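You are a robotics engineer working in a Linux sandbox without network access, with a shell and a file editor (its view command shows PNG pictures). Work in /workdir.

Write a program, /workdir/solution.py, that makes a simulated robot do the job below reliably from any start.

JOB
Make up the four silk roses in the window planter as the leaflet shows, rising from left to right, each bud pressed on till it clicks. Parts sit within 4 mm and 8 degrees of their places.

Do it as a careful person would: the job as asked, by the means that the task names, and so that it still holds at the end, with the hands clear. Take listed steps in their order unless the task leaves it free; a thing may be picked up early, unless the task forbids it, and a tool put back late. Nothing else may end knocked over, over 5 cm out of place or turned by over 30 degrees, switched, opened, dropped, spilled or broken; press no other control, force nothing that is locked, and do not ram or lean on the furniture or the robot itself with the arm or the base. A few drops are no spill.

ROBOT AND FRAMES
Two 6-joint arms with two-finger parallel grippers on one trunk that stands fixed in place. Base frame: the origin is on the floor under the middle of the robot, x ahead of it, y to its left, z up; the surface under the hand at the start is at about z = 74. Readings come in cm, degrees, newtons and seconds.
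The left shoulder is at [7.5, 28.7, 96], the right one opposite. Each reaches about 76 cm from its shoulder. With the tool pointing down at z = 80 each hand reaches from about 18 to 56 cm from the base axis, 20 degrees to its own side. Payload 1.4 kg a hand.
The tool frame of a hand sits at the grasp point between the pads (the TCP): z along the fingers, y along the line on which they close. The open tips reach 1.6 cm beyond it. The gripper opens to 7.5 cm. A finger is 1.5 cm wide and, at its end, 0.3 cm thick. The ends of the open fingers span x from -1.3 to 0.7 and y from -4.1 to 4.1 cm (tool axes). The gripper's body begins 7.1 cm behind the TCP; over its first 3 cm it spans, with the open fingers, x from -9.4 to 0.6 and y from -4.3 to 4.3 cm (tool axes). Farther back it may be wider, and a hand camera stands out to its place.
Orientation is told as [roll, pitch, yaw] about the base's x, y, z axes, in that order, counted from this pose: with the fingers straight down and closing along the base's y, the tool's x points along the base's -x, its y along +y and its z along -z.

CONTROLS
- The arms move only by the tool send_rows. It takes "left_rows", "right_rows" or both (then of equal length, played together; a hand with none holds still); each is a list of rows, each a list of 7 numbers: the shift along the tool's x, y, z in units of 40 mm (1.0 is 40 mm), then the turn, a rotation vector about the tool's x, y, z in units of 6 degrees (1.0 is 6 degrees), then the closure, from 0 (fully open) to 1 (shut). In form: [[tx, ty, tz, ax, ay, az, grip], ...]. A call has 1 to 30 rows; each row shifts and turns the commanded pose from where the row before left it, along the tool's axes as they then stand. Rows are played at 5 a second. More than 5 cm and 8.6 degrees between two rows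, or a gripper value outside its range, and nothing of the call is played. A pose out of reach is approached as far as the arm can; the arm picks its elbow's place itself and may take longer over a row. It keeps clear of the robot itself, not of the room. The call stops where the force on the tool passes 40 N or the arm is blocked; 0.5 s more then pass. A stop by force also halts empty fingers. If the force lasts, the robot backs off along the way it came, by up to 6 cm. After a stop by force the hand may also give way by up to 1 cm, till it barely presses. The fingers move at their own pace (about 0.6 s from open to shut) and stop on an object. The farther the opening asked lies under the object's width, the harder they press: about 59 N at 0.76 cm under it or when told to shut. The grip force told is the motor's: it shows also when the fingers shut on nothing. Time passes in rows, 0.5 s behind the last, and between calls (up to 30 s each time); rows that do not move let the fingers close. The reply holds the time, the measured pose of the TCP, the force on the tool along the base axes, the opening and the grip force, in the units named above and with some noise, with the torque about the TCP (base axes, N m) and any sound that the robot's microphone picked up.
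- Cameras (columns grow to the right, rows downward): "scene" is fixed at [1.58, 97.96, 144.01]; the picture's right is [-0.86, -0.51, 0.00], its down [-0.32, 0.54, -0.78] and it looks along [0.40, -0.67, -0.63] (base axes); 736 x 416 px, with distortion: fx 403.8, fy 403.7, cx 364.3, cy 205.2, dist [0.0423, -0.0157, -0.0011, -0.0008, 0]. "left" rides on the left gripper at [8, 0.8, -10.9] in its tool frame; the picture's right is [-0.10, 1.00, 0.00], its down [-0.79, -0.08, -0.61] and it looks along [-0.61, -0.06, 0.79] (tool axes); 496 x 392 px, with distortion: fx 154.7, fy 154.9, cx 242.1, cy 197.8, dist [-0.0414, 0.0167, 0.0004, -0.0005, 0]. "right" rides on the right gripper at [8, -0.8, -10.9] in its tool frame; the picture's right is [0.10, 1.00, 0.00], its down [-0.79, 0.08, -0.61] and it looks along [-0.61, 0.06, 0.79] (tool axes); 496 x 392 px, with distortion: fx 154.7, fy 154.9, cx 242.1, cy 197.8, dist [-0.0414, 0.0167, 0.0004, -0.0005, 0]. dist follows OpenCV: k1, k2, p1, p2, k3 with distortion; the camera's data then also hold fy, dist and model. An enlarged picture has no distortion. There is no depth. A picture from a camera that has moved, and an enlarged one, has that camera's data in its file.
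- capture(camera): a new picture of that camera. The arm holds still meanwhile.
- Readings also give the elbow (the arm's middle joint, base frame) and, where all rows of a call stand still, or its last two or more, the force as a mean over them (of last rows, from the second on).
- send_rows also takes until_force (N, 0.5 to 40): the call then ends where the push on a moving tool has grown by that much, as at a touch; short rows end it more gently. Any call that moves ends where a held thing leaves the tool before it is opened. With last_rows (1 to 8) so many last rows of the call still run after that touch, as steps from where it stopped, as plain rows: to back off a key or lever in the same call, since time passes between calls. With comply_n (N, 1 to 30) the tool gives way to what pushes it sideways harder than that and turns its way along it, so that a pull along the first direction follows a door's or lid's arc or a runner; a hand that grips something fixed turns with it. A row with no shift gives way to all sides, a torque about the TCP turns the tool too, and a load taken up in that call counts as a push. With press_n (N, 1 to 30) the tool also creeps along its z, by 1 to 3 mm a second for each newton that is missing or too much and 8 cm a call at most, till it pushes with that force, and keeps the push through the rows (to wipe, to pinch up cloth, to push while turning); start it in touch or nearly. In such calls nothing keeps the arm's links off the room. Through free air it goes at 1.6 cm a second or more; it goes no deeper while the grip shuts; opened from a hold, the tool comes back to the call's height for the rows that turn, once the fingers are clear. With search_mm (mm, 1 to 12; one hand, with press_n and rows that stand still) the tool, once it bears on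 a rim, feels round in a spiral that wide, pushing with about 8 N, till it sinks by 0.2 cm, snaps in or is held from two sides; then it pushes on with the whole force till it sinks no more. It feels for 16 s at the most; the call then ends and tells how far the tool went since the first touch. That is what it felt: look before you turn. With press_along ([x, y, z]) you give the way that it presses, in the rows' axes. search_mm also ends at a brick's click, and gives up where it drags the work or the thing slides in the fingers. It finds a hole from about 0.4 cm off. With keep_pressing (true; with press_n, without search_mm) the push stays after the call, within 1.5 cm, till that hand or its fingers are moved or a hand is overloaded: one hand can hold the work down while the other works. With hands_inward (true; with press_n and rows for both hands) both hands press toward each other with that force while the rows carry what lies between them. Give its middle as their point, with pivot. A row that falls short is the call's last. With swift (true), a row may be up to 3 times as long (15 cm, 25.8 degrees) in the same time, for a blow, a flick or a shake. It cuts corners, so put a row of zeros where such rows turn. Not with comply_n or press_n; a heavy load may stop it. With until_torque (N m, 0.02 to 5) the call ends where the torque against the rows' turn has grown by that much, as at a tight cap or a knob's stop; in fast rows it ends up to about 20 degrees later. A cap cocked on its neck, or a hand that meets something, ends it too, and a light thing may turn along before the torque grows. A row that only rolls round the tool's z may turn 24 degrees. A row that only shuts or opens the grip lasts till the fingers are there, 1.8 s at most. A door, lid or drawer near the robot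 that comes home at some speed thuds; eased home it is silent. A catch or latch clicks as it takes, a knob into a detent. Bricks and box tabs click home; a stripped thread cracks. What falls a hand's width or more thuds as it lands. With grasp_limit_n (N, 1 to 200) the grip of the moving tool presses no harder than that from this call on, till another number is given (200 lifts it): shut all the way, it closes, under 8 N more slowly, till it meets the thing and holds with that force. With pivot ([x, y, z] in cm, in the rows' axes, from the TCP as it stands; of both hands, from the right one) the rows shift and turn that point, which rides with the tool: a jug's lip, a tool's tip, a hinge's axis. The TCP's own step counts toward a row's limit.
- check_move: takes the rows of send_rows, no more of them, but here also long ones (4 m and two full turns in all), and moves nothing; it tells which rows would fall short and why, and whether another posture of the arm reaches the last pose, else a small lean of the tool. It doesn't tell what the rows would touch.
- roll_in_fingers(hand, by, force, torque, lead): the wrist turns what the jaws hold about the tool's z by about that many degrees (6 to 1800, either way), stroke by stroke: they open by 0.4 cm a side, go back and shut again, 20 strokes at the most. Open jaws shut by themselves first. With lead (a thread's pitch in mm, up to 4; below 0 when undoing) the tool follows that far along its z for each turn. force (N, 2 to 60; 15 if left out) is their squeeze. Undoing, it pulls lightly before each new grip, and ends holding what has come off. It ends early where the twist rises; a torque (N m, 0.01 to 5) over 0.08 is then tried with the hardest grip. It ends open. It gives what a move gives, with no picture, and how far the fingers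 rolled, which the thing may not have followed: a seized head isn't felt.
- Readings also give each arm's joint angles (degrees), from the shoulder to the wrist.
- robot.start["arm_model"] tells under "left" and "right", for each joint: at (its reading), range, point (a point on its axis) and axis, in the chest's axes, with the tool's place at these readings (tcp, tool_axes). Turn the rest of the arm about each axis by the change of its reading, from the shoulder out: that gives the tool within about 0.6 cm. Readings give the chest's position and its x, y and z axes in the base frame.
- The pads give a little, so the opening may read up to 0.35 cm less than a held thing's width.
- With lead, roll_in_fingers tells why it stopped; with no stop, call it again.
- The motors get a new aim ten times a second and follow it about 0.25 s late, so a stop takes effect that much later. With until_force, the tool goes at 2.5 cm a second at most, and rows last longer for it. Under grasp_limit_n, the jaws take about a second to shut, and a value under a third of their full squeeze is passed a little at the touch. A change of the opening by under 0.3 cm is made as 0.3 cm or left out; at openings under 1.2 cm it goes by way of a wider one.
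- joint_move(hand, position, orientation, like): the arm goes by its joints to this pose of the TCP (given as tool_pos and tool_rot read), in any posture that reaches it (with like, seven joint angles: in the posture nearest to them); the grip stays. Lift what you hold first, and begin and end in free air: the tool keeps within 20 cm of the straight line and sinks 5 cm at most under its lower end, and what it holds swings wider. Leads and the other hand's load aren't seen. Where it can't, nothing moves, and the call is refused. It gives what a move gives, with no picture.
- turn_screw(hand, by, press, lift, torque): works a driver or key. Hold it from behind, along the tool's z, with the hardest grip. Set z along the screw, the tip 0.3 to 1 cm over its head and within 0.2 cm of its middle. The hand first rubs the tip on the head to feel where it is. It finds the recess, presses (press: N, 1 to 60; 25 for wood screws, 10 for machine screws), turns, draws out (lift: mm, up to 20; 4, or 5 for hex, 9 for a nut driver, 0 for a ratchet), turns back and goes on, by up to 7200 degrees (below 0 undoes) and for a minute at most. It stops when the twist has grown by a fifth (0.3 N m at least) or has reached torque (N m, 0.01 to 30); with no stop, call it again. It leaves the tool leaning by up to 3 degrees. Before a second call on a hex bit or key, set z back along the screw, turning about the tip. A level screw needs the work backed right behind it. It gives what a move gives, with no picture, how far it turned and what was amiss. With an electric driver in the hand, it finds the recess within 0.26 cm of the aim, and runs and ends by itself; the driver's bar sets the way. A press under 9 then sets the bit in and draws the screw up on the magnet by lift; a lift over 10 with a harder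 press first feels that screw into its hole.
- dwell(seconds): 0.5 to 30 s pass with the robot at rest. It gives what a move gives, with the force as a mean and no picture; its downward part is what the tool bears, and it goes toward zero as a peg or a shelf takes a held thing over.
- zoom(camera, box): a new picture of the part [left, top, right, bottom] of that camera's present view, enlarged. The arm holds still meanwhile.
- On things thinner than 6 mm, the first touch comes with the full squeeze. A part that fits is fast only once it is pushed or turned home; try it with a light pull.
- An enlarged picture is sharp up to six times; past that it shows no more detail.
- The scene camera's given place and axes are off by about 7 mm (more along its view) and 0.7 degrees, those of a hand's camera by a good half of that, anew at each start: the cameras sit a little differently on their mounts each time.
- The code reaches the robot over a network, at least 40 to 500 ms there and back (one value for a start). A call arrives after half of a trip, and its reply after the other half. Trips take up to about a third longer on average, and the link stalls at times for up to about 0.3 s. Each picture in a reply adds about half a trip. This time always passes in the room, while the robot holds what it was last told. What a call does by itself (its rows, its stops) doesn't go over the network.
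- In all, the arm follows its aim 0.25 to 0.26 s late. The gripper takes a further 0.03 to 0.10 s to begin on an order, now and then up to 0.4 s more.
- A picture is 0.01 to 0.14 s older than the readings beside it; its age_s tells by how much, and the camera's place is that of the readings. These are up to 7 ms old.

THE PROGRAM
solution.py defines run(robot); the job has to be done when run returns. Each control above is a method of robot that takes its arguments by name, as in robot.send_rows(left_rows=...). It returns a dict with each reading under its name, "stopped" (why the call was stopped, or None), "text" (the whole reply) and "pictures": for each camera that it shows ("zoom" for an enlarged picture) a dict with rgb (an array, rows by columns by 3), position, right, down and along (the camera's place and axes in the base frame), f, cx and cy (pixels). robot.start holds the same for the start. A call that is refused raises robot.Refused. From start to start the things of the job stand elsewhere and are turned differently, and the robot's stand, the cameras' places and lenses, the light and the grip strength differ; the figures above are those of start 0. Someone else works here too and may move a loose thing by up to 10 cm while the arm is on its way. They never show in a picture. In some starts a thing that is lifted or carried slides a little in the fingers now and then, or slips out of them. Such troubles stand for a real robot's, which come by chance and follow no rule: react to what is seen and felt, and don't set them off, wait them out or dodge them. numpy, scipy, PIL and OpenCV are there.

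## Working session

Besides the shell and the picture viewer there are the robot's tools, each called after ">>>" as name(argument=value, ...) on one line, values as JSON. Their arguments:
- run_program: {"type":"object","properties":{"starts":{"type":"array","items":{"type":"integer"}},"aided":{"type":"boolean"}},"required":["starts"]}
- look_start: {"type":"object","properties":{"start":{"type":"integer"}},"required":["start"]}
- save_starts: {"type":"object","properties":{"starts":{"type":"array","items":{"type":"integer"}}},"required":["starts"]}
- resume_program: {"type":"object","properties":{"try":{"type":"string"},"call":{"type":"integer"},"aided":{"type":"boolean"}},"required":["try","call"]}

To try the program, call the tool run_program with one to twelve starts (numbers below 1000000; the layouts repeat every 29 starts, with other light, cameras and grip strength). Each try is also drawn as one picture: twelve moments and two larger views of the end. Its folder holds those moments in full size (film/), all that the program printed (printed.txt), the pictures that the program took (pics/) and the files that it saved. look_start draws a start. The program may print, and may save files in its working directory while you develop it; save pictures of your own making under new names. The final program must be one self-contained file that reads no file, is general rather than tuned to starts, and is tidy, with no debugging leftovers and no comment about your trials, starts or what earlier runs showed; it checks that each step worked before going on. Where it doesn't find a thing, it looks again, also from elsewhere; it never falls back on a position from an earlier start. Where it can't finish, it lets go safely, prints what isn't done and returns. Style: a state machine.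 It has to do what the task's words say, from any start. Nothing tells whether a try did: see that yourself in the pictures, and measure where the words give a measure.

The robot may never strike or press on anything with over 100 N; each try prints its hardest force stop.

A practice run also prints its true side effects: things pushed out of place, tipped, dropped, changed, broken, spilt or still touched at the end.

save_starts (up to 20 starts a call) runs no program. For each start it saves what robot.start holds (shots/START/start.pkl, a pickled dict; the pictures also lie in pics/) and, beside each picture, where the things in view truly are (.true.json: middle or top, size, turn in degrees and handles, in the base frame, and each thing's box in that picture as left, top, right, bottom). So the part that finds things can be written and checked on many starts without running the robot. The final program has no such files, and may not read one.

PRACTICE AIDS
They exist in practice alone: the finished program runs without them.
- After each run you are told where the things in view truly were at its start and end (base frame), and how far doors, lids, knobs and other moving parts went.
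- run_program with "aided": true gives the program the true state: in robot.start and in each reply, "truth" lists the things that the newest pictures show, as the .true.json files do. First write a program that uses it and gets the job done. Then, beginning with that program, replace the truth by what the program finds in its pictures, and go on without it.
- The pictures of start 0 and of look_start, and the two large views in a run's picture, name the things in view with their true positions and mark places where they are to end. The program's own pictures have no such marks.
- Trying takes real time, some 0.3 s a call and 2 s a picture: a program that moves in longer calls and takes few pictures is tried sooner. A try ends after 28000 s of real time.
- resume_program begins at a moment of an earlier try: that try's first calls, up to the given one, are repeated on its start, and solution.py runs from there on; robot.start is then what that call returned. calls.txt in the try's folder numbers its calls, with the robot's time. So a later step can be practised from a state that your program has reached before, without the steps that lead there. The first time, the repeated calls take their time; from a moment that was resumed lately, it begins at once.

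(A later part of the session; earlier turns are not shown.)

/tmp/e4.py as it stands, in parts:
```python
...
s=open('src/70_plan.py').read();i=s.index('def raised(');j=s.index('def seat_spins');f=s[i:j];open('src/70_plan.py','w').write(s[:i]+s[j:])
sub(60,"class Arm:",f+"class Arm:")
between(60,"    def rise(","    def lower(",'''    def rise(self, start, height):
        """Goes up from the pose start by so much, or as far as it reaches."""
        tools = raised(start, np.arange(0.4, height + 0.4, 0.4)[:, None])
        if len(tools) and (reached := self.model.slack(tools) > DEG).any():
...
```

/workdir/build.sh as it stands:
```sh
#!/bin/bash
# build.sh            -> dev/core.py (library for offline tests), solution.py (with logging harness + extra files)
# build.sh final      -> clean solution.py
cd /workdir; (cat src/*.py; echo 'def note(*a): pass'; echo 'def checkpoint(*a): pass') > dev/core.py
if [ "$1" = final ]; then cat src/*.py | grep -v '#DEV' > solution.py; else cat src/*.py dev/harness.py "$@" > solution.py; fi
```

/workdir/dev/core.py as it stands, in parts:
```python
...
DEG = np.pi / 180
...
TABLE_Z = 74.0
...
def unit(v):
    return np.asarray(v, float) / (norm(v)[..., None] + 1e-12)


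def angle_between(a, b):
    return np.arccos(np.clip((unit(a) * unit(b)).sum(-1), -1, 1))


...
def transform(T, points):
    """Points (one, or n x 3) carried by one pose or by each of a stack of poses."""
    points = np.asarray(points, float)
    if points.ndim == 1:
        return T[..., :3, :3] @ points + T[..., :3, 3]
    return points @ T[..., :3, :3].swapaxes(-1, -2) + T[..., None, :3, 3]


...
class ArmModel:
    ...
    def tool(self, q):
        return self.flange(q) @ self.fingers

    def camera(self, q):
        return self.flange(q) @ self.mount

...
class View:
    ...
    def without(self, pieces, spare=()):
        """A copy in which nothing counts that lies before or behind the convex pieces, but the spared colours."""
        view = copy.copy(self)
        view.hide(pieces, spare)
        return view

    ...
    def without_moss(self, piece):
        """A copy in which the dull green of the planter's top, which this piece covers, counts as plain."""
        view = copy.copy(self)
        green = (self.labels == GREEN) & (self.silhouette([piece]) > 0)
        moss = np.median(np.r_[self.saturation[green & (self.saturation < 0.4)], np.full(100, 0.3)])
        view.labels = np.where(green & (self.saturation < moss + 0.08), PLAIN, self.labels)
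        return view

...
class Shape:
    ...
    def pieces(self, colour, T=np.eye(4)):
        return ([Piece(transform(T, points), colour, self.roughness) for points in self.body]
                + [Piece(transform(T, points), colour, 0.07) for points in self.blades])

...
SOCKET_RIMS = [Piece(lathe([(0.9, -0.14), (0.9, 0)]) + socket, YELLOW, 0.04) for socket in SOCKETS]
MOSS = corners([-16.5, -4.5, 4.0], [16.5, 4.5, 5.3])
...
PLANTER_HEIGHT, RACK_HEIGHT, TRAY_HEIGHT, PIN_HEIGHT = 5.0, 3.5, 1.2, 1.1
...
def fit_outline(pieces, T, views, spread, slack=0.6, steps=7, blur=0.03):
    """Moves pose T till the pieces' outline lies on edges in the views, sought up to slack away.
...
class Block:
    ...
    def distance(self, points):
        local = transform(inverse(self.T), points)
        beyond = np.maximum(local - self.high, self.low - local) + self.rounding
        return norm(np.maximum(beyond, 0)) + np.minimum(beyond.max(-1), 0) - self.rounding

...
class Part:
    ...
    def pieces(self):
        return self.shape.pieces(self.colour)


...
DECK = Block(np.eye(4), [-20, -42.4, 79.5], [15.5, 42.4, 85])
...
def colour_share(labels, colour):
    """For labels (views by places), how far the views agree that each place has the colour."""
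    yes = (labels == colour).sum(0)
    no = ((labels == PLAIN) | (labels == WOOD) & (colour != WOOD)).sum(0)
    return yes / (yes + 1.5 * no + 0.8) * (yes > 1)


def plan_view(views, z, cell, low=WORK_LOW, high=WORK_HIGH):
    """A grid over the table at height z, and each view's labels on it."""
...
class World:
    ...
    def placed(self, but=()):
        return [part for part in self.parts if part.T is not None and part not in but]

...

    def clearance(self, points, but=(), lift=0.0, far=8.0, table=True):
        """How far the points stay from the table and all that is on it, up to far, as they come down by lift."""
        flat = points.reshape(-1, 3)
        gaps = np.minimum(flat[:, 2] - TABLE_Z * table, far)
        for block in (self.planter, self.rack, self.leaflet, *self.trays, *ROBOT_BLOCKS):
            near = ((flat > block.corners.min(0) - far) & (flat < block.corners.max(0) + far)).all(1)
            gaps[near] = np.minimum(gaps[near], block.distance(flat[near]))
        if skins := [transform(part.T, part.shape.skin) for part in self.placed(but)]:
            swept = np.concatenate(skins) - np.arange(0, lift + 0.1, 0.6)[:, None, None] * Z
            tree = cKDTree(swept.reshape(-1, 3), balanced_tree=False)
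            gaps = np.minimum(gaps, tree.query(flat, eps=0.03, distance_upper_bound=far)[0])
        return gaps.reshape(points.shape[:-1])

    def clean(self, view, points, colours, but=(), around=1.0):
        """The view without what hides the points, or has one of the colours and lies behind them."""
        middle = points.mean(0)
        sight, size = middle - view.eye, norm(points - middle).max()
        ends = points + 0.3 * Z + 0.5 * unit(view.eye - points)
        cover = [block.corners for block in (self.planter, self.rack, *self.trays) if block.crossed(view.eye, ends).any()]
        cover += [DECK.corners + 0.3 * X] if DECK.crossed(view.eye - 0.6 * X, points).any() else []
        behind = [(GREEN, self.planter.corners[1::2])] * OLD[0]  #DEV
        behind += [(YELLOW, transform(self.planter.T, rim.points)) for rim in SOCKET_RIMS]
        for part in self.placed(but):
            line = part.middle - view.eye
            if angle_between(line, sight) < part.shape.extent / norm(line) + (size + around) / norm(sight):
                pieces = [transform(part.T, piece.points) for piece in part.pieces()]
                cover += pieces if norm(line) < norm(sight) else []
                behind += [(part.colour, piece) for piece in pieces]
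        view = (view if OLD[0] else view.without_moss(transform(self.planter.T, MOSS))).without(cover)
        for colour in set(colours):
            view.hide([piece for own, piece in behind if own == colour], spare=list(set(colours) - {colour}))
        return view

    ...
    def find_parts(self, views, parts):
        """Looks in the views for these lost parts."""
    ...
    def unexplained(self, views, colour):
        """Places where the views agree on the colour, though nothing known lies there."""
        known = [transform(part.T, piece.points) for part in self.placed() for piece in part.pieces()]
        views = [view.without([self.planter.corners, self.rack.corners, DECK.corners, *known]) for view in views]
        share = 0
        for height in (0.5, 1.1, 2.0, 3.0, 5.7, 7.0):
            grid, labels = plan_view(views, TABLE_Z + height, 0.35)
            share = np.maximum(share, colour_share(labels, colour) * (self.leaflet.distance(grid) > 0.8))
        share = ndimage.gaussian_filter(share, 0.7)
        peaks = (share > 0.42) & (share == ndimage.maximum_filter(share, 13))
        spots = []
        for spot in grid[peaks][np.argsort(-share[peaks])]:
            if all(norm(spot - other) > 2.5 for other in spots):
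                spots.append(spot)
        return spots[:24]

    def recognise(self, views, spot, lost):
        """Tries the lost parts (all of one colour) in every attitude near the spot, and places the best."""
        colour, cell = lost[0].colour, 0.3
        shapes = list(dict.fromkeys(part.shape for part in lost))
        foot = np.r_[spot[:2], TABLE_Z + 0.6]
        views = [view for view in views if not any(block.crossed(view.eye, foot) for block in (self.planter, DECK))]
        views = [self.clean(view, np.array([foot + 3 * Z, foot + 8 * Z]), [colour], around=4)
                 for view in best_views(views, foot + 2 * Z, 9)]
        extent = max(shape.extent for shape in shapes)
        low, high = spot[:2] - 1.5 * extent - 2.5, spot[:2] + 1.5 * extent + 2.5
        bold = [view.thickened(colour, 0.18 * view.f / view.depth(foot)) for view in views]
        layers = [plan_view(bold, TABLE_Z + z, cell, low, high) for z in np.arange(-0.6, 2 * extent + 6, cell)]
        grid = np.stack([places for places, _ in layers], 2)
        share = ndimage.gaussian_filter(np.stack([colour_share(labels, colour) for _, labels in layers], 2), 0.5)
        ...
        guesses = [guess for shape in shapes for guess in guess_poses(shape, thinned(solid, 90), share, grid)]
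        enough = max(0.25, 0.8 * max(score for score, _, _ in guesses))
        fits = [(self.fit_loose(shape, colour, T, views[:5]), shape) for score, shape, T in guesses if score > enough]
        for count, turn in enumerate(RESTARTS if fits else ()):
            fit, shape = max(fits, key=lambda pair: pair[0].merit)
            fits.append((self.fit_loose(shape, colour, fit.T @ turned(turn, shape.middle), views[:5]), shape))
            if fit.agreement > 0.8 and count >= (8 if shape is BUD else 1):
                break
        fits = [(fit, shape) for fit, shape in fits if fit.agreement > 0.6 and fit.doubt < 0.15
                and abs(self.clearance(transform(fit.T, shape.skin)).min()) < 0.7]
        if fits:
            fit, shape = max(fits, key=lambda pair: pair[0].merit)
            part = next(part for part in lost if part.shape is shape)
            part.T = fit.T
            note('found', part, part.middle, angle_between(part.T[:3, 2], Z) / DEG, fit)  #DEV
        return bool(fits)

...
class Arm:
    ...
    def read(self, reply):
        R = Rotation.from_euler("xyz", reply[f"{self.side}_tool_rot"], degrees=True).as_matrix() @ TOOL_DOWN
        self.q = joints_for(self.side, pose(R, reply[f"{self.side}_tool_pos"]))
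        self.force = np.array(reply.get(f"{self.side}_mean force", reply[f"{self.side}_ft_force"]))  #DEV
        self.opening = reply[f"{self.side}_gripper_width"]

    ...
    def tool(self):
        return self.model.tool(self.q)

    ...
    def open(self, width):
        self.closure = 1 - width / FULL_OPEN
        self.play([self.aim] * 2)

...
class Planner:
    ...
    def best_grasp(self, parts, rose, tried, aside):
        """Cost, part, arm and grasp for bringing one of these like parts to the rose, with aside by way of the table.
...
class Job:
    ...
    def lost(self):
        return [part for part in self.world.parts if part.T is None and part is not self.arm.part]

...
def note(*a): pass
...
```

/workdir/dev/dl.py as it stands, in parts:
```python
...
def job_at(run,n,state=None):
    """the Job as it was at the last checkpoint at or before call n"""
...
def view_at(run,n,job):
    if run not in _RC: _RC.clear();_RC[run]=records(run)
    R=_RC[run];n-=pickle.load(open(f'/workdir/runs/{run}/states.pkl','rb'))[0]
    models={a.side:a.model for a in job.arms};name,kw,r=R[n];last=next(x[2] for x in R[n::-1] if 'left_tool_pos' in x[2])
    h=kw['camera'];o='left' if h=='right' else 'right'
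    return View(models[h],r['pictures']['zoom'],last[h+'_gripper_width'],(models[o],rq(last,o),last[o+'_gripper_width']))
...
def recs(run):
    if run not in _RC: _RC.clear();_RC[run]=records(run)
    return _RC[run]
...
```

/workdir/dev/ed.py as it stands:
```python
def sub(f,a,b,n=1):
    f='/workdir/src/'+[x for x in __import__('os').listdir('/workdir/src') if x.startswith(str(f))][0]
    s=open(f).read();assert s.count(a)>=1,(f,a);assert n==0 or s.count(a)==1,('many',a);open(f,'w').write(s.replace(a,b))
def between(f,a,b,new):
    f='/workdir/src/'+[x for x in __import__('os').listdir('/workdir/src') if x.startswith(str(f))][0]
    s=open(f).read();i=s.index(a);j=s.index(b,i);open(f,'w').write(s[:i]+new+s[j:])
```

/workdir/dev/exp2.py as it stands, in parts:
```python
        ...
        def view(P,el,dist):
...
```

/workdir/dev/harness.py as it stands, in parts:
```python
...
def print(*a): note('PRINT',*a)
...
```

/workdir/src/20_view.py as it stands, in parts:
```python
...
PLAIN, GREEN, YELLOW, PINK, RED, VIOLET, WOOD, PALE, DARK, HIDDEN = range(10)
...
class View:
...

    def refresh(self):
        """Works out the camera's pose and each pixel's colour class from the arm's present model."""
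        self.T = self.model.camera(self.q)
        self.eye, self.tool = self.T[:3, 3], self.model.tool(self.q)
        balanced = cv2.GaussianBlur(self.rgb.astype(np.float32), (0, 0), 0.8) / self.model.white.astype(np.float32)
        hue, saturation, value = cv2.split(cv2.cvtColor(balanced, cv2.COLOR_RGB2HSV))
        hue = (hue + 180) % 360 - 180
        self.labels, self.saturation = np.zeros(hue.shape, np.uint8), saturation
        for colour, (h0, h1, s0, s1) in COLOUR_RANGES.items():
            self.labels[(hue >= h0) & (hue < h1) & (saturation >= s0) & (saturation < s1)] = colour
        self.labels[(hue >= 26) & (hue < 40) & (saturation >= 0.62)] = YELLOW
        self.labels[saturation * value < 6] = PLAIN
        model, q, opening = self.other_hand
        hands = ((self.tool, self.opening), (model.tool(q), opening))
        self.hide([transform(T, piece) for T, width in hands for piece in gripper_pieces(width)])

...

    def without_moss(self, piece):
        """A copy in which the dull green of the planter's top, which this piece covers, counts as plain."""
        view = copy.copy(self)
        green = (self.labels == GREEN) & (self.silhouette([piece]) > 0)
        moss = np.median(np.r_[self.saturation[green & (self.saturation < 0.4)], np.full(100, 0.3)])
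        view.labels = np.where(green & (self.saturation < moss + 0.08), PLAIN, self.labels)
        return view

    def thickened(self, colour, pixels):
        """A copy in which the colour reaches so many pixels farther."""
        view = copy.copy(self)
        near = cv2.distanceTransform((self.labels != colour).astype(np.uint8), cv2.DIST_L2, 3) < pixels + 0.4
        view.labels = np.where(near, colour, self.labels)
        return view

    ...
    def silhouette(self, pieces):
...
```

View /workdir/pics/m.png

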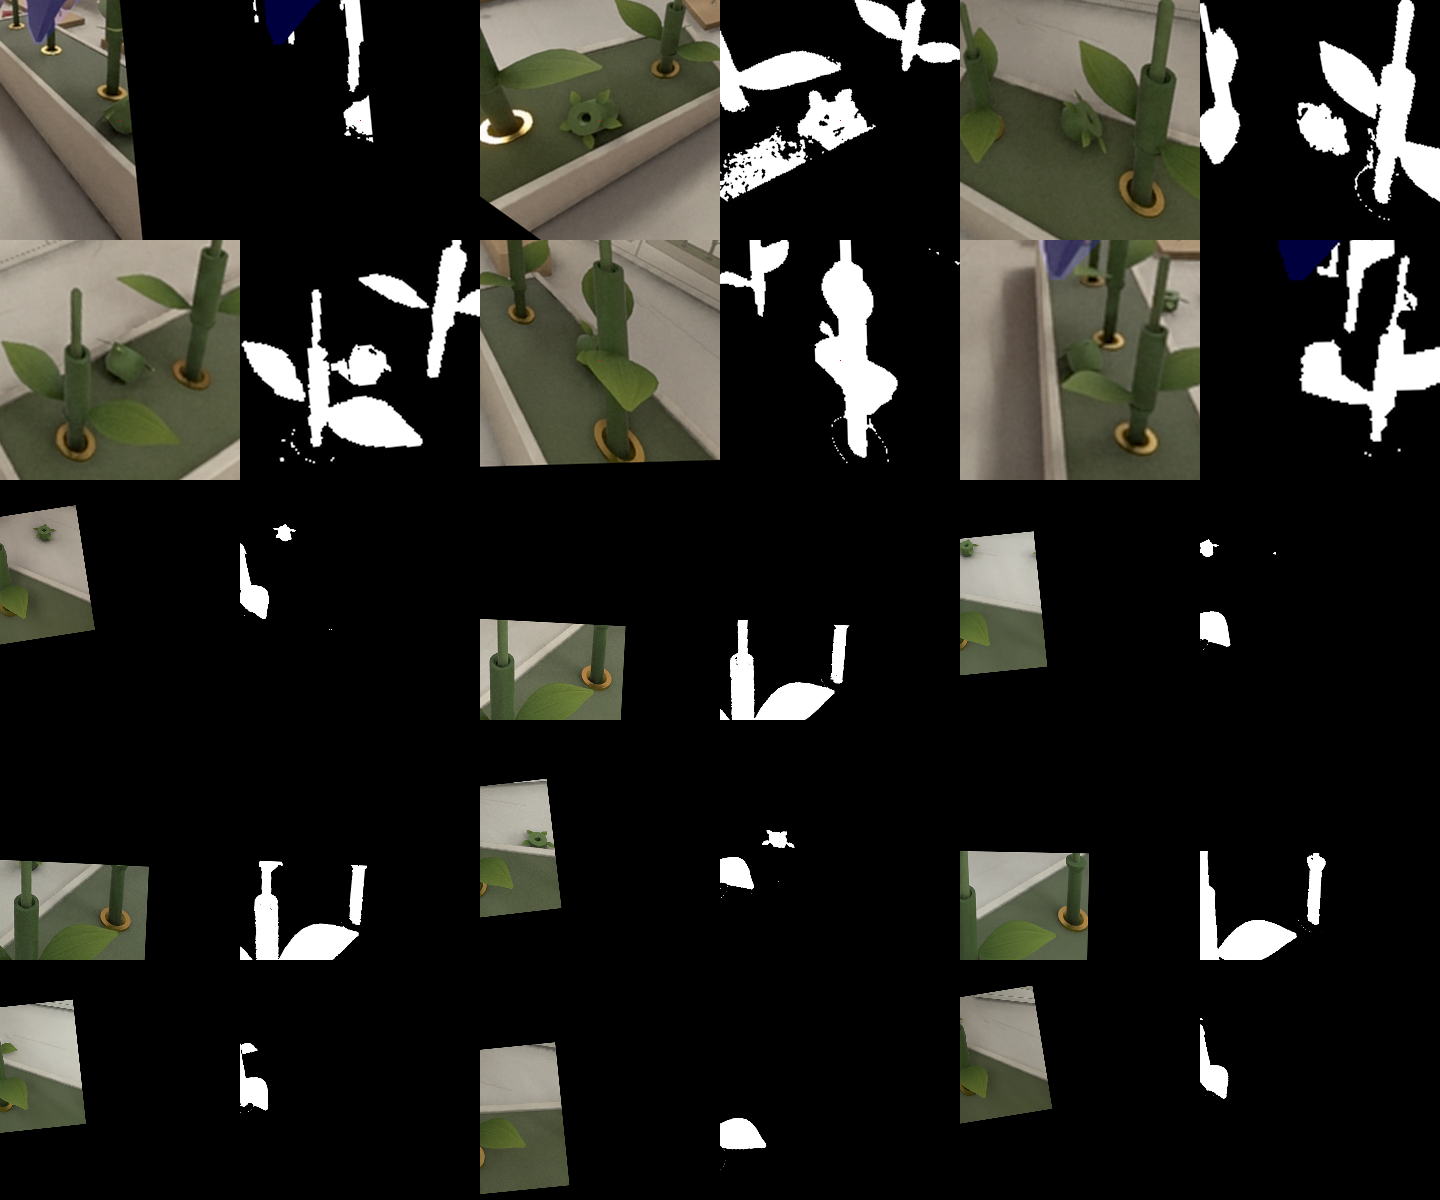

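```bash
cd /workdir && python - <<'E'
import sys;sys.path.insert(0,'dev')
from ed import *
between(50,'''        known = [transform(part.T, piece.points) for part in self.placed() for piece in part.pieces()]
        views = [view.without([self.planter.corners''','''        peaks = (share > 0.42)''','''        known = [transform(part.T, piece.points) for part in self.placed() for piece in part.pieces()]
        known += [DECK.corners, *(transform(self.planter.T, rim.points) for rim in SOCKET_RIMS)]
        high = [view.without_moss(transform(self.planter.T, MOSS)).without(known) for view in views]
        low = [view.without([self.planter.corners, self.rack.corners]) for view in high]
        share = 0
        for height in (0.5, 1.1, 2.0, 3.0, 4.2, 5.7, 7.0):
            grid, labels = plan_view(high if height > RACK_HEIGHT else low, TABLE_Z + height, 0.35)
            borne = (self.leaflet.distance(grid) > 0.8) & (abs(TABLE_Z + height - 1.7 - self.ground(grid)) < 1.5)
            share = np.maximum(share, colour_share(labels, colour) * borne)
        share = ndimage.gaussian_filter(share, 0.7)
''')
sub(50,'''        foot = np.r_[spot[:2], TABLE_Z + 0.6]
''','''        foot = np.r_[spot[:2], self.ground(spot) + 0.6]
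''')
sub(50,'''    def clearance(self, points, but=()''','''    def ground(self, points):
        """The height of the planter, the rack or else the table under the points."""
        feet = points * [1, 1, 0] + (TABLE_Z + 1) * Z
        return TABLE_Z + sum((block.distance(feet) < 0) * block.high[2] for block in (self.planter, self.rack))

    def clearance(self, points, but=()''')
E
grep -n "share = ndimage.gaussian_filter(share, 0.7)" -B3 -A4 src/50_world.py; ./build.sh && cd dev && cat > t_moss4.py <<'E'
from dl import *
import core
exec(open('harness.py').read().split('_G={};')[0],core.__dict__);core._G={'log':sys.stdout}
import os;os.makedirs('/tmp/o',exist_ok=True);
run='016_start8';j=job_at(run,470);R=recs(run)
os.chdir('/tmp/o')
Z_=[n for n in range(335,470) if R[n][0]=='zoom'];print(Z_)
print([str(p) for p in j.lost()])
os.system(f"grep -E '^==|PRINT' /workdir/runs/{run}/log.txt | awk '($4>300&&$4<480)||/PRINT/' | head -30")
E
python t_moss4.py
```

```text
323-            grid, labels = plan_view(high if height > RACK_HEIGHT else low, TABLE_Z + height, 0.35)
324-            borne = (self.leaflet.distance(grid) > 0.8) & (abs(TABLE_Z + height - 1.7 - self.ground(grid)) < 1.5)
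325-            share = np.maximum(share, colour_share(labels, colour) * borne)
326:        share = ndimage.gaussian_filter(share, 0.7)
327-        peaks = (share > 0.42) & (share == ndimage.maximum_filter(share, 13))
328-        spots = []
329-        for spot in grid[peaks][np.argsort(-share[peaks])]:
330-            if all(norm(spot - other) > 2.5 for other in spots):
== CARRY call 305 t 591 cpu 62 done 7
== AIM call 310 t 611 cpu 64 done 7
== THREAD call 314 t 618 cpu 64 done 7
== RELEASE call 320 t 630 cpu 64 done 7
== CHECK call 323 t 636 cpu 64 done 7
== CHOOSE call 325 t 636 cpu 64 done 8
== PICK call 325 t 636 cpu 65 done 8
== CARRY call 337 t 662 cpu 66 done 8
PRINT carry: the left arm was stopped: stopped in row 8 (left hand): the held thing left the tool; the commanded pose is now the measured one
== RECOVER call 341 t 675 cpu 67 done 8
== CHECK call 345 t 679 cpu 67 done 8
PRINT check: the calyx doesn't show on its seat
== RECOVER call 348 t 682 cpu 67 done 8
== CHECK call 349 t 683 cpu 67 done 8
PRINT check: the calyx doesn't show on its seat
== RECOVER call 352 t 686 cpu 67 done 8
== CHECK call 353 t 688 cpu 67 done 8
PRINT check: the calyx doesn't show on its seat
== RECOVER call 356 t 690 cpu 68 done 8
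== SEARCH call 359 t 692 cpu 68 done 8
== CHOOSE call 455 t 888 cpu 89 done 8
== PICK call 455 t 888 cpu 89 done 8
== CARRY call 466 t 914 cpu 90 done 8
== AIM call 470 t 927 cpu 91 done 8
== THREAD call 475 t 937 cpu 91 done 8
== RELEASE call 479 t 944 cpu 91 done 8
PRINT pick: the calyx is no longer where it was
PRINT pick: the calyx is no longer where it was
PRINT pick: the left arm was stopped: out of reach
PRINT pick: the left arm was stopped: out of reach
[337, 339, 347, 348, 351, 352, 355, 356, 358, 359, 362, 364, 367, 370, 372, 374, 377, 379, 382, 383, 385, 386, 388, 389, 391, 392, 394, 395, 397, 398, 400, 401, 403, 404, 406, 407, 409, 410, 413, 414, 416, 417, 419, 420, 422, 423, 425, 426, 428, 429, 431, 432, 434, 435, 437, 438, 440, 442, 445, 447, 449, 451, 453, 455, 457, 458, 461, 463, 466, 468]
['calyx']
```

```bash
cd /workdir/dev && cat >> dl.py <<'E'
def loud(d='/tmp/o'):
    import core,os
    exec(open('/workdir/dev/harness.py').read().split('_G={};')[0],core.__dict__);core._G={'log':sys.stdout}
    os.makedirs(d,exist_ok=True);os.chdir(d)
def sheet(files,cols=1,out='/workdir/pics/m.png'):
    I=[cv2.imread(f) for f in files];w=max(i.shape[1] for i in I);I=[np.pad(i,((0,0),(0,w-i.shape[1]),(0,0))) for i in I];I+=[I[0]*0]*(-len(I)%cols)
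    cv2.imwrite(out,np.vstack([np.hstack(I[i:i+cols]) for i in range(0,len(I),cols)]))
E
cat > t_moss4.py <<'E'
from dl import *
run='016_start8';j=job_at(run,359);R=recs(run);loud()
V={n:view_at(run,n,j) for n in range(360,456) if R[n][0]=='zoom'}
W=j.world;c=j.lost()[0]
for ns in ([362,364,367,370],[362,364,367,370,372,374,377,379],list(V)[8:],list(V)):
    vs=[V[n] for n in ns];c.T=None
    print(len(ns),W.unexplained(vs,GREEN));t=time.time();W.find_parts(vs,[c]);print(time.time()-t)
r=j.planner.best_grasp([c],0,[],False);print(r[0],r[2].side,c.T@r[3])
sheet(sorted(glob.glob('/tmp/o/f*.jpg'))[:4])
E
rm -f /tmp/o/*; python t_moss4.py
```

```text
4 [array([42.35, 32.45, 81.  ])]
1.2783918380737305
8 [array([42.35, 32.45, 81.  ]), array([70.35, 14.6 , 81.  ])]
1.331207513809204
46 [array([42.7 , 32.45, 81.  ])]
2.02783203125
54 [array([42.7, 32.1, 81. ])]
2.257754325866699Traceback (most recent call last):
  File "/workdir/dev/t_moss4.py", line 8, in <module>
    r=j.planner.best_grasp([c],0,[],False);print(r[0],r[2].side,c.T@r[3])
  File "/workdir/dev/core.py", line 1610, in best_grasp
    here = {part: self.grasp_costs(part, part.T) for part in parts}
                  ~~~~~~~~~~~~~~~~^^^^^^^^^^^^^^
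  File "/workdir/dev/core.py", line 1560, in grasp_costs
    cost[own < np.inf] += self.hand_costs(arm, T @ grasps[own < np.inf], part.shape.open_width, HOVER, but)
                                               ~~^~~~~~~~~~~~~~~~~~~~~~
ValueError: matmul: Input operand 0 does not have enough dimensions (has 0, gufunc core with signature (n?,k),(k,m?)->(n?,m?) requires 1)
```

```bash
cd /workdir && python - <<'E'
import sys;sys.path.insert(0,'dev')
from ed import *
sub(50,'''        fits = [(fit, shape) for fit, shape in fits if fit.agreement > 0.6''','''        fits and note('best', *[(s.name, f, transform(f.T, s.middle), self.clearance(transform(f.T, s.skin)).min()) for f, s in [max(fits, key=lambda pair: pair[0].merit)]][0])  #DEV
        fits = [(fit, shape) for fit, shape in fits if fit.agreement > 0.6''')
E
./build.sh; cd dev; sed -i 's/^r=j.planner/if c.T is not None: r=j.planner/' t_moss4.py; rm -f /tmp/o/*; python t_moss4.py
```

```text
4 [array([42.35, 32.45, 81.  ])]
best calyx <0.00 0.0/0.0 0.0/0.0 0.0/0.0 0.0/0.0 d0.60 #1> [42.63 32.55 79.15] -1.38
1.2931625843048096
8 [array([42.35, 32.45, 81.  ]), array([70.35, 14.6 , 81.  ])]
best calyx <0.00 0.0/0.0 0.0/0.0 0.0/0.0 0.0/0.0 d0.60 #2> [42.63 32.55 79.15] -1.38
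1.33357572555542
46 [array([42.7 , 32.45, 81.  ])]
best calyx <0.00 0.0/0.0 0.0/0.0 0.0/0.0 0.0/0.0 0.0/0.0 d0.60 #3> [42.32 32.55 79.22] -0.91
1.8806204795837402
54 [array([42.7, 32.1, 81. ])]
best calyx <0.50 0.6/1.4 5.1/11.3 3.9/4.8 5.1/11.8 3.7/7.3 d0.03 #4> [42.49 32.25 79.86] -0.29
2.1732983589172363
```

View /workdir/pics/m.png

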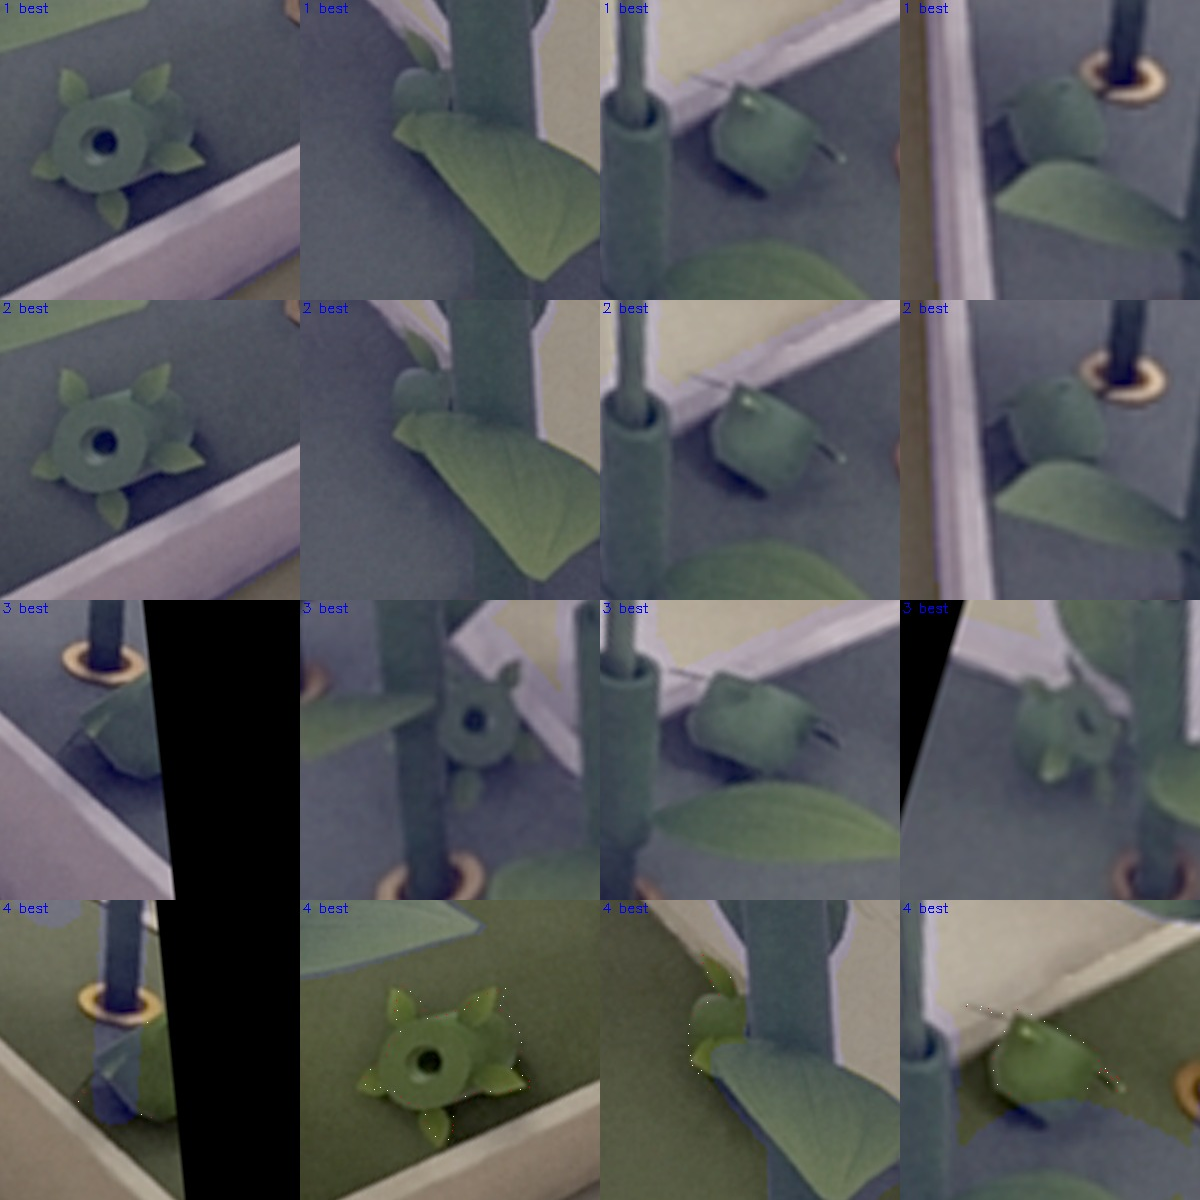

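```bash
cd /workdir && python - <<'E'
import sys;sys.path.insert(0,'dev')
from ed import *
between(20,'''    def refresh(self):''','''        for colour, (h0''','''    def shades(self):
        """Each pixel's hue, saturation and value."""
        balanced = cv2.GaussianBlur(self.rgb.astype(np.float32), (0, 0), 0.8) / self.model.white.astype(np.float32)
        hue, saturation, value = cv2.split(cv2.cvtColor(balanced, cv2.COLOR_RGB2HSV))
        return np.where(hue < 180, hue, hue - 360), saturation, value

    def refresh(self):
        """Works out the camera's pose and each pixel's colour class from the arm's present model."""
        self.T = self.model.camera(self.q)
        self.eye, self.tool = self.T[:3, 3], self.model.tool(self.q)
        hue, saturation, value = self.shades()
        self.labels = np.zeros(hue.shape, np.uint8)
''')
between(20,'''    def without_moss(''','''    def thickened''','''    def without_moss(self, piece):
        """A copy in which the planter's dull green top, this piece, counts as plain, and shadows on it not at all."""
        view, green = copy.copy(self), (self.labels == GREEN) & (self.silhouette([piece]) > 0)
        _, saturation, value = self.shades() if green.any() else np.zeros(3)
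        if (dull := green & (saturation < 0.4)).any():
            view.labels = np.where(green & (saturation < min(np.median(saturation[dull]), 0.34) + 0.08), PLAIN, view.labels)
            view.labels[green & (value < 0.65 * np.median(value[dull]))] = HIDDEN
        return view

''')
sub(50,'''        ends = points + 0.3 * Z + 0.5 * unit(view.eye - points)
''','''        ends = points + 0.5 * unit(view.eye - points)
        ends[:, 2] = np.maximum(ends[:, 2], self.ground(middle)) + 0.3
''')
E
./build.sh; cd dev; rm -f /tmp/o/*; python t_moss4.py
```

```text
4 [array([42.35, 32.45, 81.  ])]
best calyx <0.54 6.3/7.2 3.1/3.9 2.4/8.5 1.5/4.5 d0.03 #1> [42.49 32.17 79.91] -0.19
2.2873356342315674
8 [array([42.35, 32.45, 81.  ]), array([70.35, 14.6 , 81.  ])]
best calyx <0.54 6.3/7.2 3.1/3.9 2.4/8.5 1.5/4.5 d0.03 #2> [42.49 32.17 79.91] -0.19
2.095839738845825
46 [array([42.7, 32.1, 81. ])]
best calyx <0.58 0.0/0.0 2.4/4.5 4.1/7.0 2.7/3.9 0.0/0.0 d0.06 #3> [42.58 32.29 79.72] -0.78
2.776794910430908
54 [array([42.7, 32.1, 81. ])]
best calyx <0.50 0.0/0.0 6.1/7.5 2.9/3.8 2.6/9.4 1.5/4.8 d0.03 #4> [42.48 32.17 79.91] -0.24
2.829256772994995
```

View /workdir/pics/m.png

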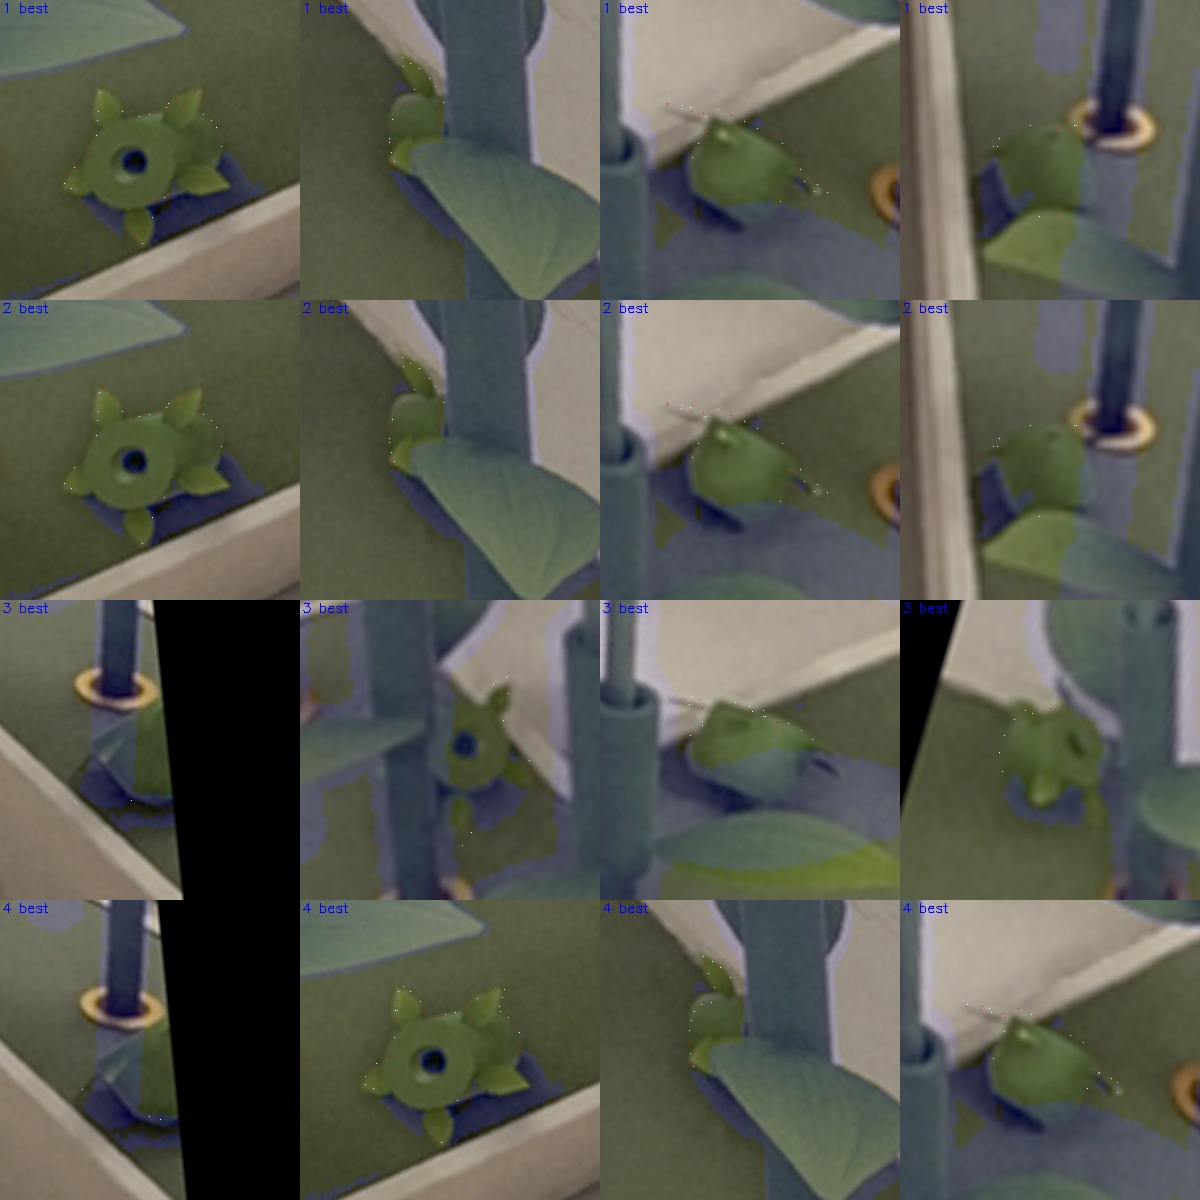

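```bash
cd /workdir && grep -c "left the tool" runs/01[456]*/log.txt | tr '\n' ' '; grep -B12 "PRINT.*left the tool" runs/01[456]*/log.txt | grep -E "choose|PRINT|carry" | cut -c1-170; python - <<'E'
import sys;sys.path.insert(0,'dev')
from ed import *
between(50,'''        fits and note('best\'''','''    def fit_loose''','''        for fit, shape in sorted(fits, key=lambda pair: -pair[0].merit):
            if fit.doubt < 0.15 and abs(self.clearance(transform(fit.T, shape.skin)).min()) < 0.7:
                singly = [fit_outline(shape.pieces(colour), fit.T, [self.clean(view, transform(fit.T, shape.marrow), [colour])],
                                      NEARLY, slack=0.3, steps=4) for view in views[:5]]
                found, sought = np.sum([(own.found[0], own.sought[0]) for own in singly], 0)
                note('try', shape.name, transform(fit.T, shape.middle), fit, found / (sought + 0.5))  #DEV
                if fit.agreement > 0.6 or (fit.agreement > 0.45 and found > 0.68 * (sought + 0.5)):
                    part = next(part for part in lost if part.shape is shape)
                    part.T = fit.T
                    note('found', part, part.middle, angle_between(part.T[:3, 2], Z) / DEG, fit)  #DEV
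                    return True
        return False

''')
sub(50,'''ANYHOW =''','''NEARLY = [0.04, 0.04, 0.04, 0.1, 0.1, 0.1]
ANYHOW =''')
E
./build.sh; cd dev; rm -f /tmp/o/*; python t_moss4.py | cut -c1-170 | head -50
```

```text
runs/014_start0/log.txt:0 runs/014_start1/log.txt:1 runs/014_start3/log.txt:0 runs/014_start4/log.txt:0 runs/014_start6/log.txt:0 runs/014_start8/log.txt:1 runs/016_start11/log.txt:0 runs/016_start17/log.txt:0 runs/016_start2/log.txt:0 runs/016_start22/log.txt:0 runs/016_start23/log.txt:0 runs/016_start24/log.txt:0 runs/016_start25/log.txt:0 runs/016_start26/log.txt:0 runs/016_start27/log.txt:0 runs/016_start28/log.txt:0 runs/016_start3/log.txt:0 runs/016_start8/log.txt:1 runs/014_start1/log.txt-carry False [27.29 10.5  74.  ] [0. 0. 1.] [-62.36  52.12  97.03  59.95 -24.43  36.87]
runs/014_start1/log.txt:PRINT set_down: the left arm was stopped: stopped in row 7 (left hand): the held thing left the tool; the commanded pose is now the measured one
runs/014_start8/log.txt:PRINT pick: the left arm was stopped: stopped in row 4 (left hand): the held thing left the tool; the commanded pose is now the measured one
runs/016_start8/log.txt-carry True [40.66 37.02 85.34] [ 0. -0.  1.] [  7.92   7.62 123.18  21.75 -15.05 -29.77]
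runs/016_start8/log.txt:PRINT carry: the left arm was stopped: stopped in row 8 (left hand): the held thing left the tool; the commanded pose is now the measured one
4 [array([42.35, 32.45, 81.  ])]
try calyx [42.49 32.17 79.91] <0.54 6.3/7.2 3.1/3.9 2.4/8.5 1.5/4.5 d0.03 #1> 0.52
try calyx [42.49 32.15 79.93] <0.50 6.1/6.9 3.1/4.0 2.0/9.6 1.6/4.5 d0.03 #2> 0.56
try calyx [42.49 32.15 79.93] <0.49 6.3/7.1 2.9/3.7 1.8/9.3 1.6/4.8 d0.04 #3> 0.52
try calyx [42.49 32.16 79.93] <0.49 5.6/6.8 3.4/4.0 2.5/10.2 1.2/4.5 d0.03 #4> 0.52
try calyx [42.5  32.15 79.94] <0.48 6.1/7.1 3.2/4.0 1.7/9.3 1.6/4.8 d0.03 #5> 0.54
try calyx [42.5  32.16 79.93] <0.48 6.1/7.1 3.3/4.0 1.9/10.2 1.2/4.5 d0.04 #6> 0.51
try calyx [42.45 32.17 79.9 ] <0.47 6.3/7.6 2.6/3.7 1.9/9.9 1.6/4.8 d0.04 #7> 0.50
try calyx [42.49 32.21 79.85] <0.36 2.6/8.2 3.7/5.1 2.0/9.8 1.9/5.2 d0.03 #8> 0.41
try calyx [42.46 32.15 79.91] <0.32 4.4/8.0 2.9/4.9 1.6/11.7 1.0/6.0 d0.04 #9> 0.44
try calyx [42.49 32.12 79.87] <0.31 4.4/10.7 0.6/3.9 1.8/5.9 1.5/5.6 d0.04 #10> 0.35
try calyx [42.44 32.14 79.89] <0.30 2.4/9.5 1.6/6.2 2.1/6.8 3.1/7.4 d0.04 #11> 0.33
try calyx [42.4  32.15 79.9 ] <0.30 3.8/10.9 1.6/4.2 2.1/8.0 1.1/4.7 d0.04 #12> 0.31
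try calyx [42.53 32.23 79.82] <0.29 1.8/8.8 1.8/4.6 3.1/9.7 1.8/5.2 d0.04 #13> 0.29
3.956312656402588
8 [array([42.35, 32.45, 81.  ]), array([70.35, 14.6 , 81.  ])]
try calyx [42.49 32.17 79.91] <0.54 6.3/7.2 3.1/3.9 2.4/8.5 1.5/4.5 d0.03 #14> 0.52
try calyx [42.49 32.15 79.93] <0.50 6.1/6.9 3.1/4.0 2.0/9.6 1.6/4.5 d0.03 #15> 0.56
try calyx [42.49 32.15 79.93] <0.49 6.3/7.1 2.9/3.7 1.8/9.3 1.6/4.8 d0.04 #16> 0.52
try calyx [42.49 32.16 79.93] <0.49 5.6/6.8 3.4/4.0 2.5/10.2 1.2/4.5 d0.03 #17> 0.52
try calyx [42.5  32.15 79.94] <0.48 6.1/7.1 3.2/4.0 1.7/9.3 1.6/4.8 d0.03 #18> 0.54
try calyx [42.5  32.16 79.93] <0.48 6.1/7.1 3.3/4.0 1.9/10.2 1.2/4.5 d0.04 #19> 0.51
try calyx [42.45 32.17 79.9 ] <0.47 6.3/7.6 2.6/3.7 1.9/9.9 1.6/4.8 d0.04 #20> 0.50
try calyx [42.49 32.21 79.85] <0.36 2.6/8.2 3.7/5.1 2.0/9.8 1.9/5.2 d0.03 #21> 0.41
try calyx [42.46 32.15 79.91] <0.32 4.4/8.0 2.9/4.9 1.6/11.7 1.0/6.0 d0.04 #22> 0.44
try calyx [42.49 32.12 79.87] <0.31 4.4/10.7 0.6/3.9 1.8/5.9 1.5/5.6 d0.04 #23> 0.35
try calyx [42.44 32.14 79.89] <0.30 2.4/9.5 1.6/6.2 2.1/6.8 3.1/7.4 d0.04 #24> 0.33
try calyx [42.4  32.15 79.9 ] <0.30 3.8/10.9 1.6/4.2 2.1/8.0 1.1/4.7 d0.04 #25> 0.31
try calyx [42.53 32.23 79.82] <0.29 1.8/8.8 1.8/4.6 3.1/9.7 1.8/5.2 d0.04 #26> 0.29
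3.6721103191375732
46 [array([42.7, 32.1, 81. ])]
try calyx [42.55 32.23 79.82] <0.58 0.2/1.0 3.2/4.5 2.8/5.3 2.6/3.9 0.0/0.0 d0.05 #27> 0.51
try calyx [42.57 32.26 79.75] <0.56 0.0/0.0 2.5/4.9 3.4/6.5 2.9/3.9 0.0/0.0 d0.06 #28> 0.54
try calyx [42.56 32.28 79.77] <0.56 0.0/0.0 3.0/4.9 3.3/6.1 2.3/3.9 0.0/0.0 d0.06 #29> 0.63
try calyx [42.61 32.26 79.7 ] <0.48 0.1/1.9 2.7/4.2 3.8/6.0 1.6/4.6 0.0/0.0 d0.05 #30> 0.44
try calyx [42.58 32.31 79.73] <0.47 0.7/2.1 2.4/4.1 3.3/6.4 1.7/4.2 0.0/0.0 d0.05 #31> 0.48
try calyx [42.56 32.29 79.73] <0.45 0.4/2.1 1.9/4.2 3.4/6.4 2.5/5.0 0.0/0.0 d0.05 #32> 0.40
try calyx [42.6  32.31 79.72] <0.45 0.7/2.4 2.1/4.2 3.3/6.7 2.3/4.6 0.0/0.0 d0.05 #33> 0.48
try calyx [42.59 32.3  79.72] <0.44 0.7/2.4 2.1/4.2 2.8/6.3 2.7/5.0 0.0/0.0 d0.06 #34> 0.42
try calyx [42.47 32.29 79.98] <0.41 0.2/1.9 2.4/4.2 2.7/5.2 2.1/6.2 0.0/0.0 d0.06 #35> 0.36
try calyx [42.5  32.22 79.97] <0.40 0.2/1.9 2.4/4.7 1.7/4.6 2.6/5.4 0.6/1.9 d0.04 #36> 0.39
try calyx [42.47 32.19 79.94] <0.31 0.1/1.4 2.0/5.8 1.3/5.1 2.0/4.7 0.0/0.0 d0.06 #37> 0.32
4.116999387741089
54 [array([42.7, 32.1, 81. ])]
try calyx [42.48 32.17 79.91] <0.50 0.0/0.0 6.1/7.5 2.9/3.8 2.6/9.4 1.5/4.8 d0.03 #38> 0.50
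try calyx [42.48 32.18 79.9 ] <0.48 0.2/1.0 5.4/7.2 2.3/3.3 2.4/9.1 1.9/4.5 d0.03 #39> 0.48
try calyx [42.44 32.16 79.89] <0.47 0.0/0.0 6.1/6.9 2.9/3.9 1.7/9.6 1.3/4.8 d0.04 #40> 0.51
try calyx [42.49 32.17 79.88] <0.46 0.4/1.6 5.6/7.7 2.5/3.7 1.9/8.2 1.9/5.2 d0.03 #41> 0.48
try calyx [42.48 32.18 79.91] <0.46 0.0/0.0 5.8/7.7 2.7/3.8 2.3/10.3 1.6/4.8 d0.04 #42> 0.50
try calyx [42.45 32.18 79.89] <0.44 0.0/0.0 5.8/7.7 2.8/3.7 1.4/8.4 1.4/5.2 d0.04 #43> 0.50
```

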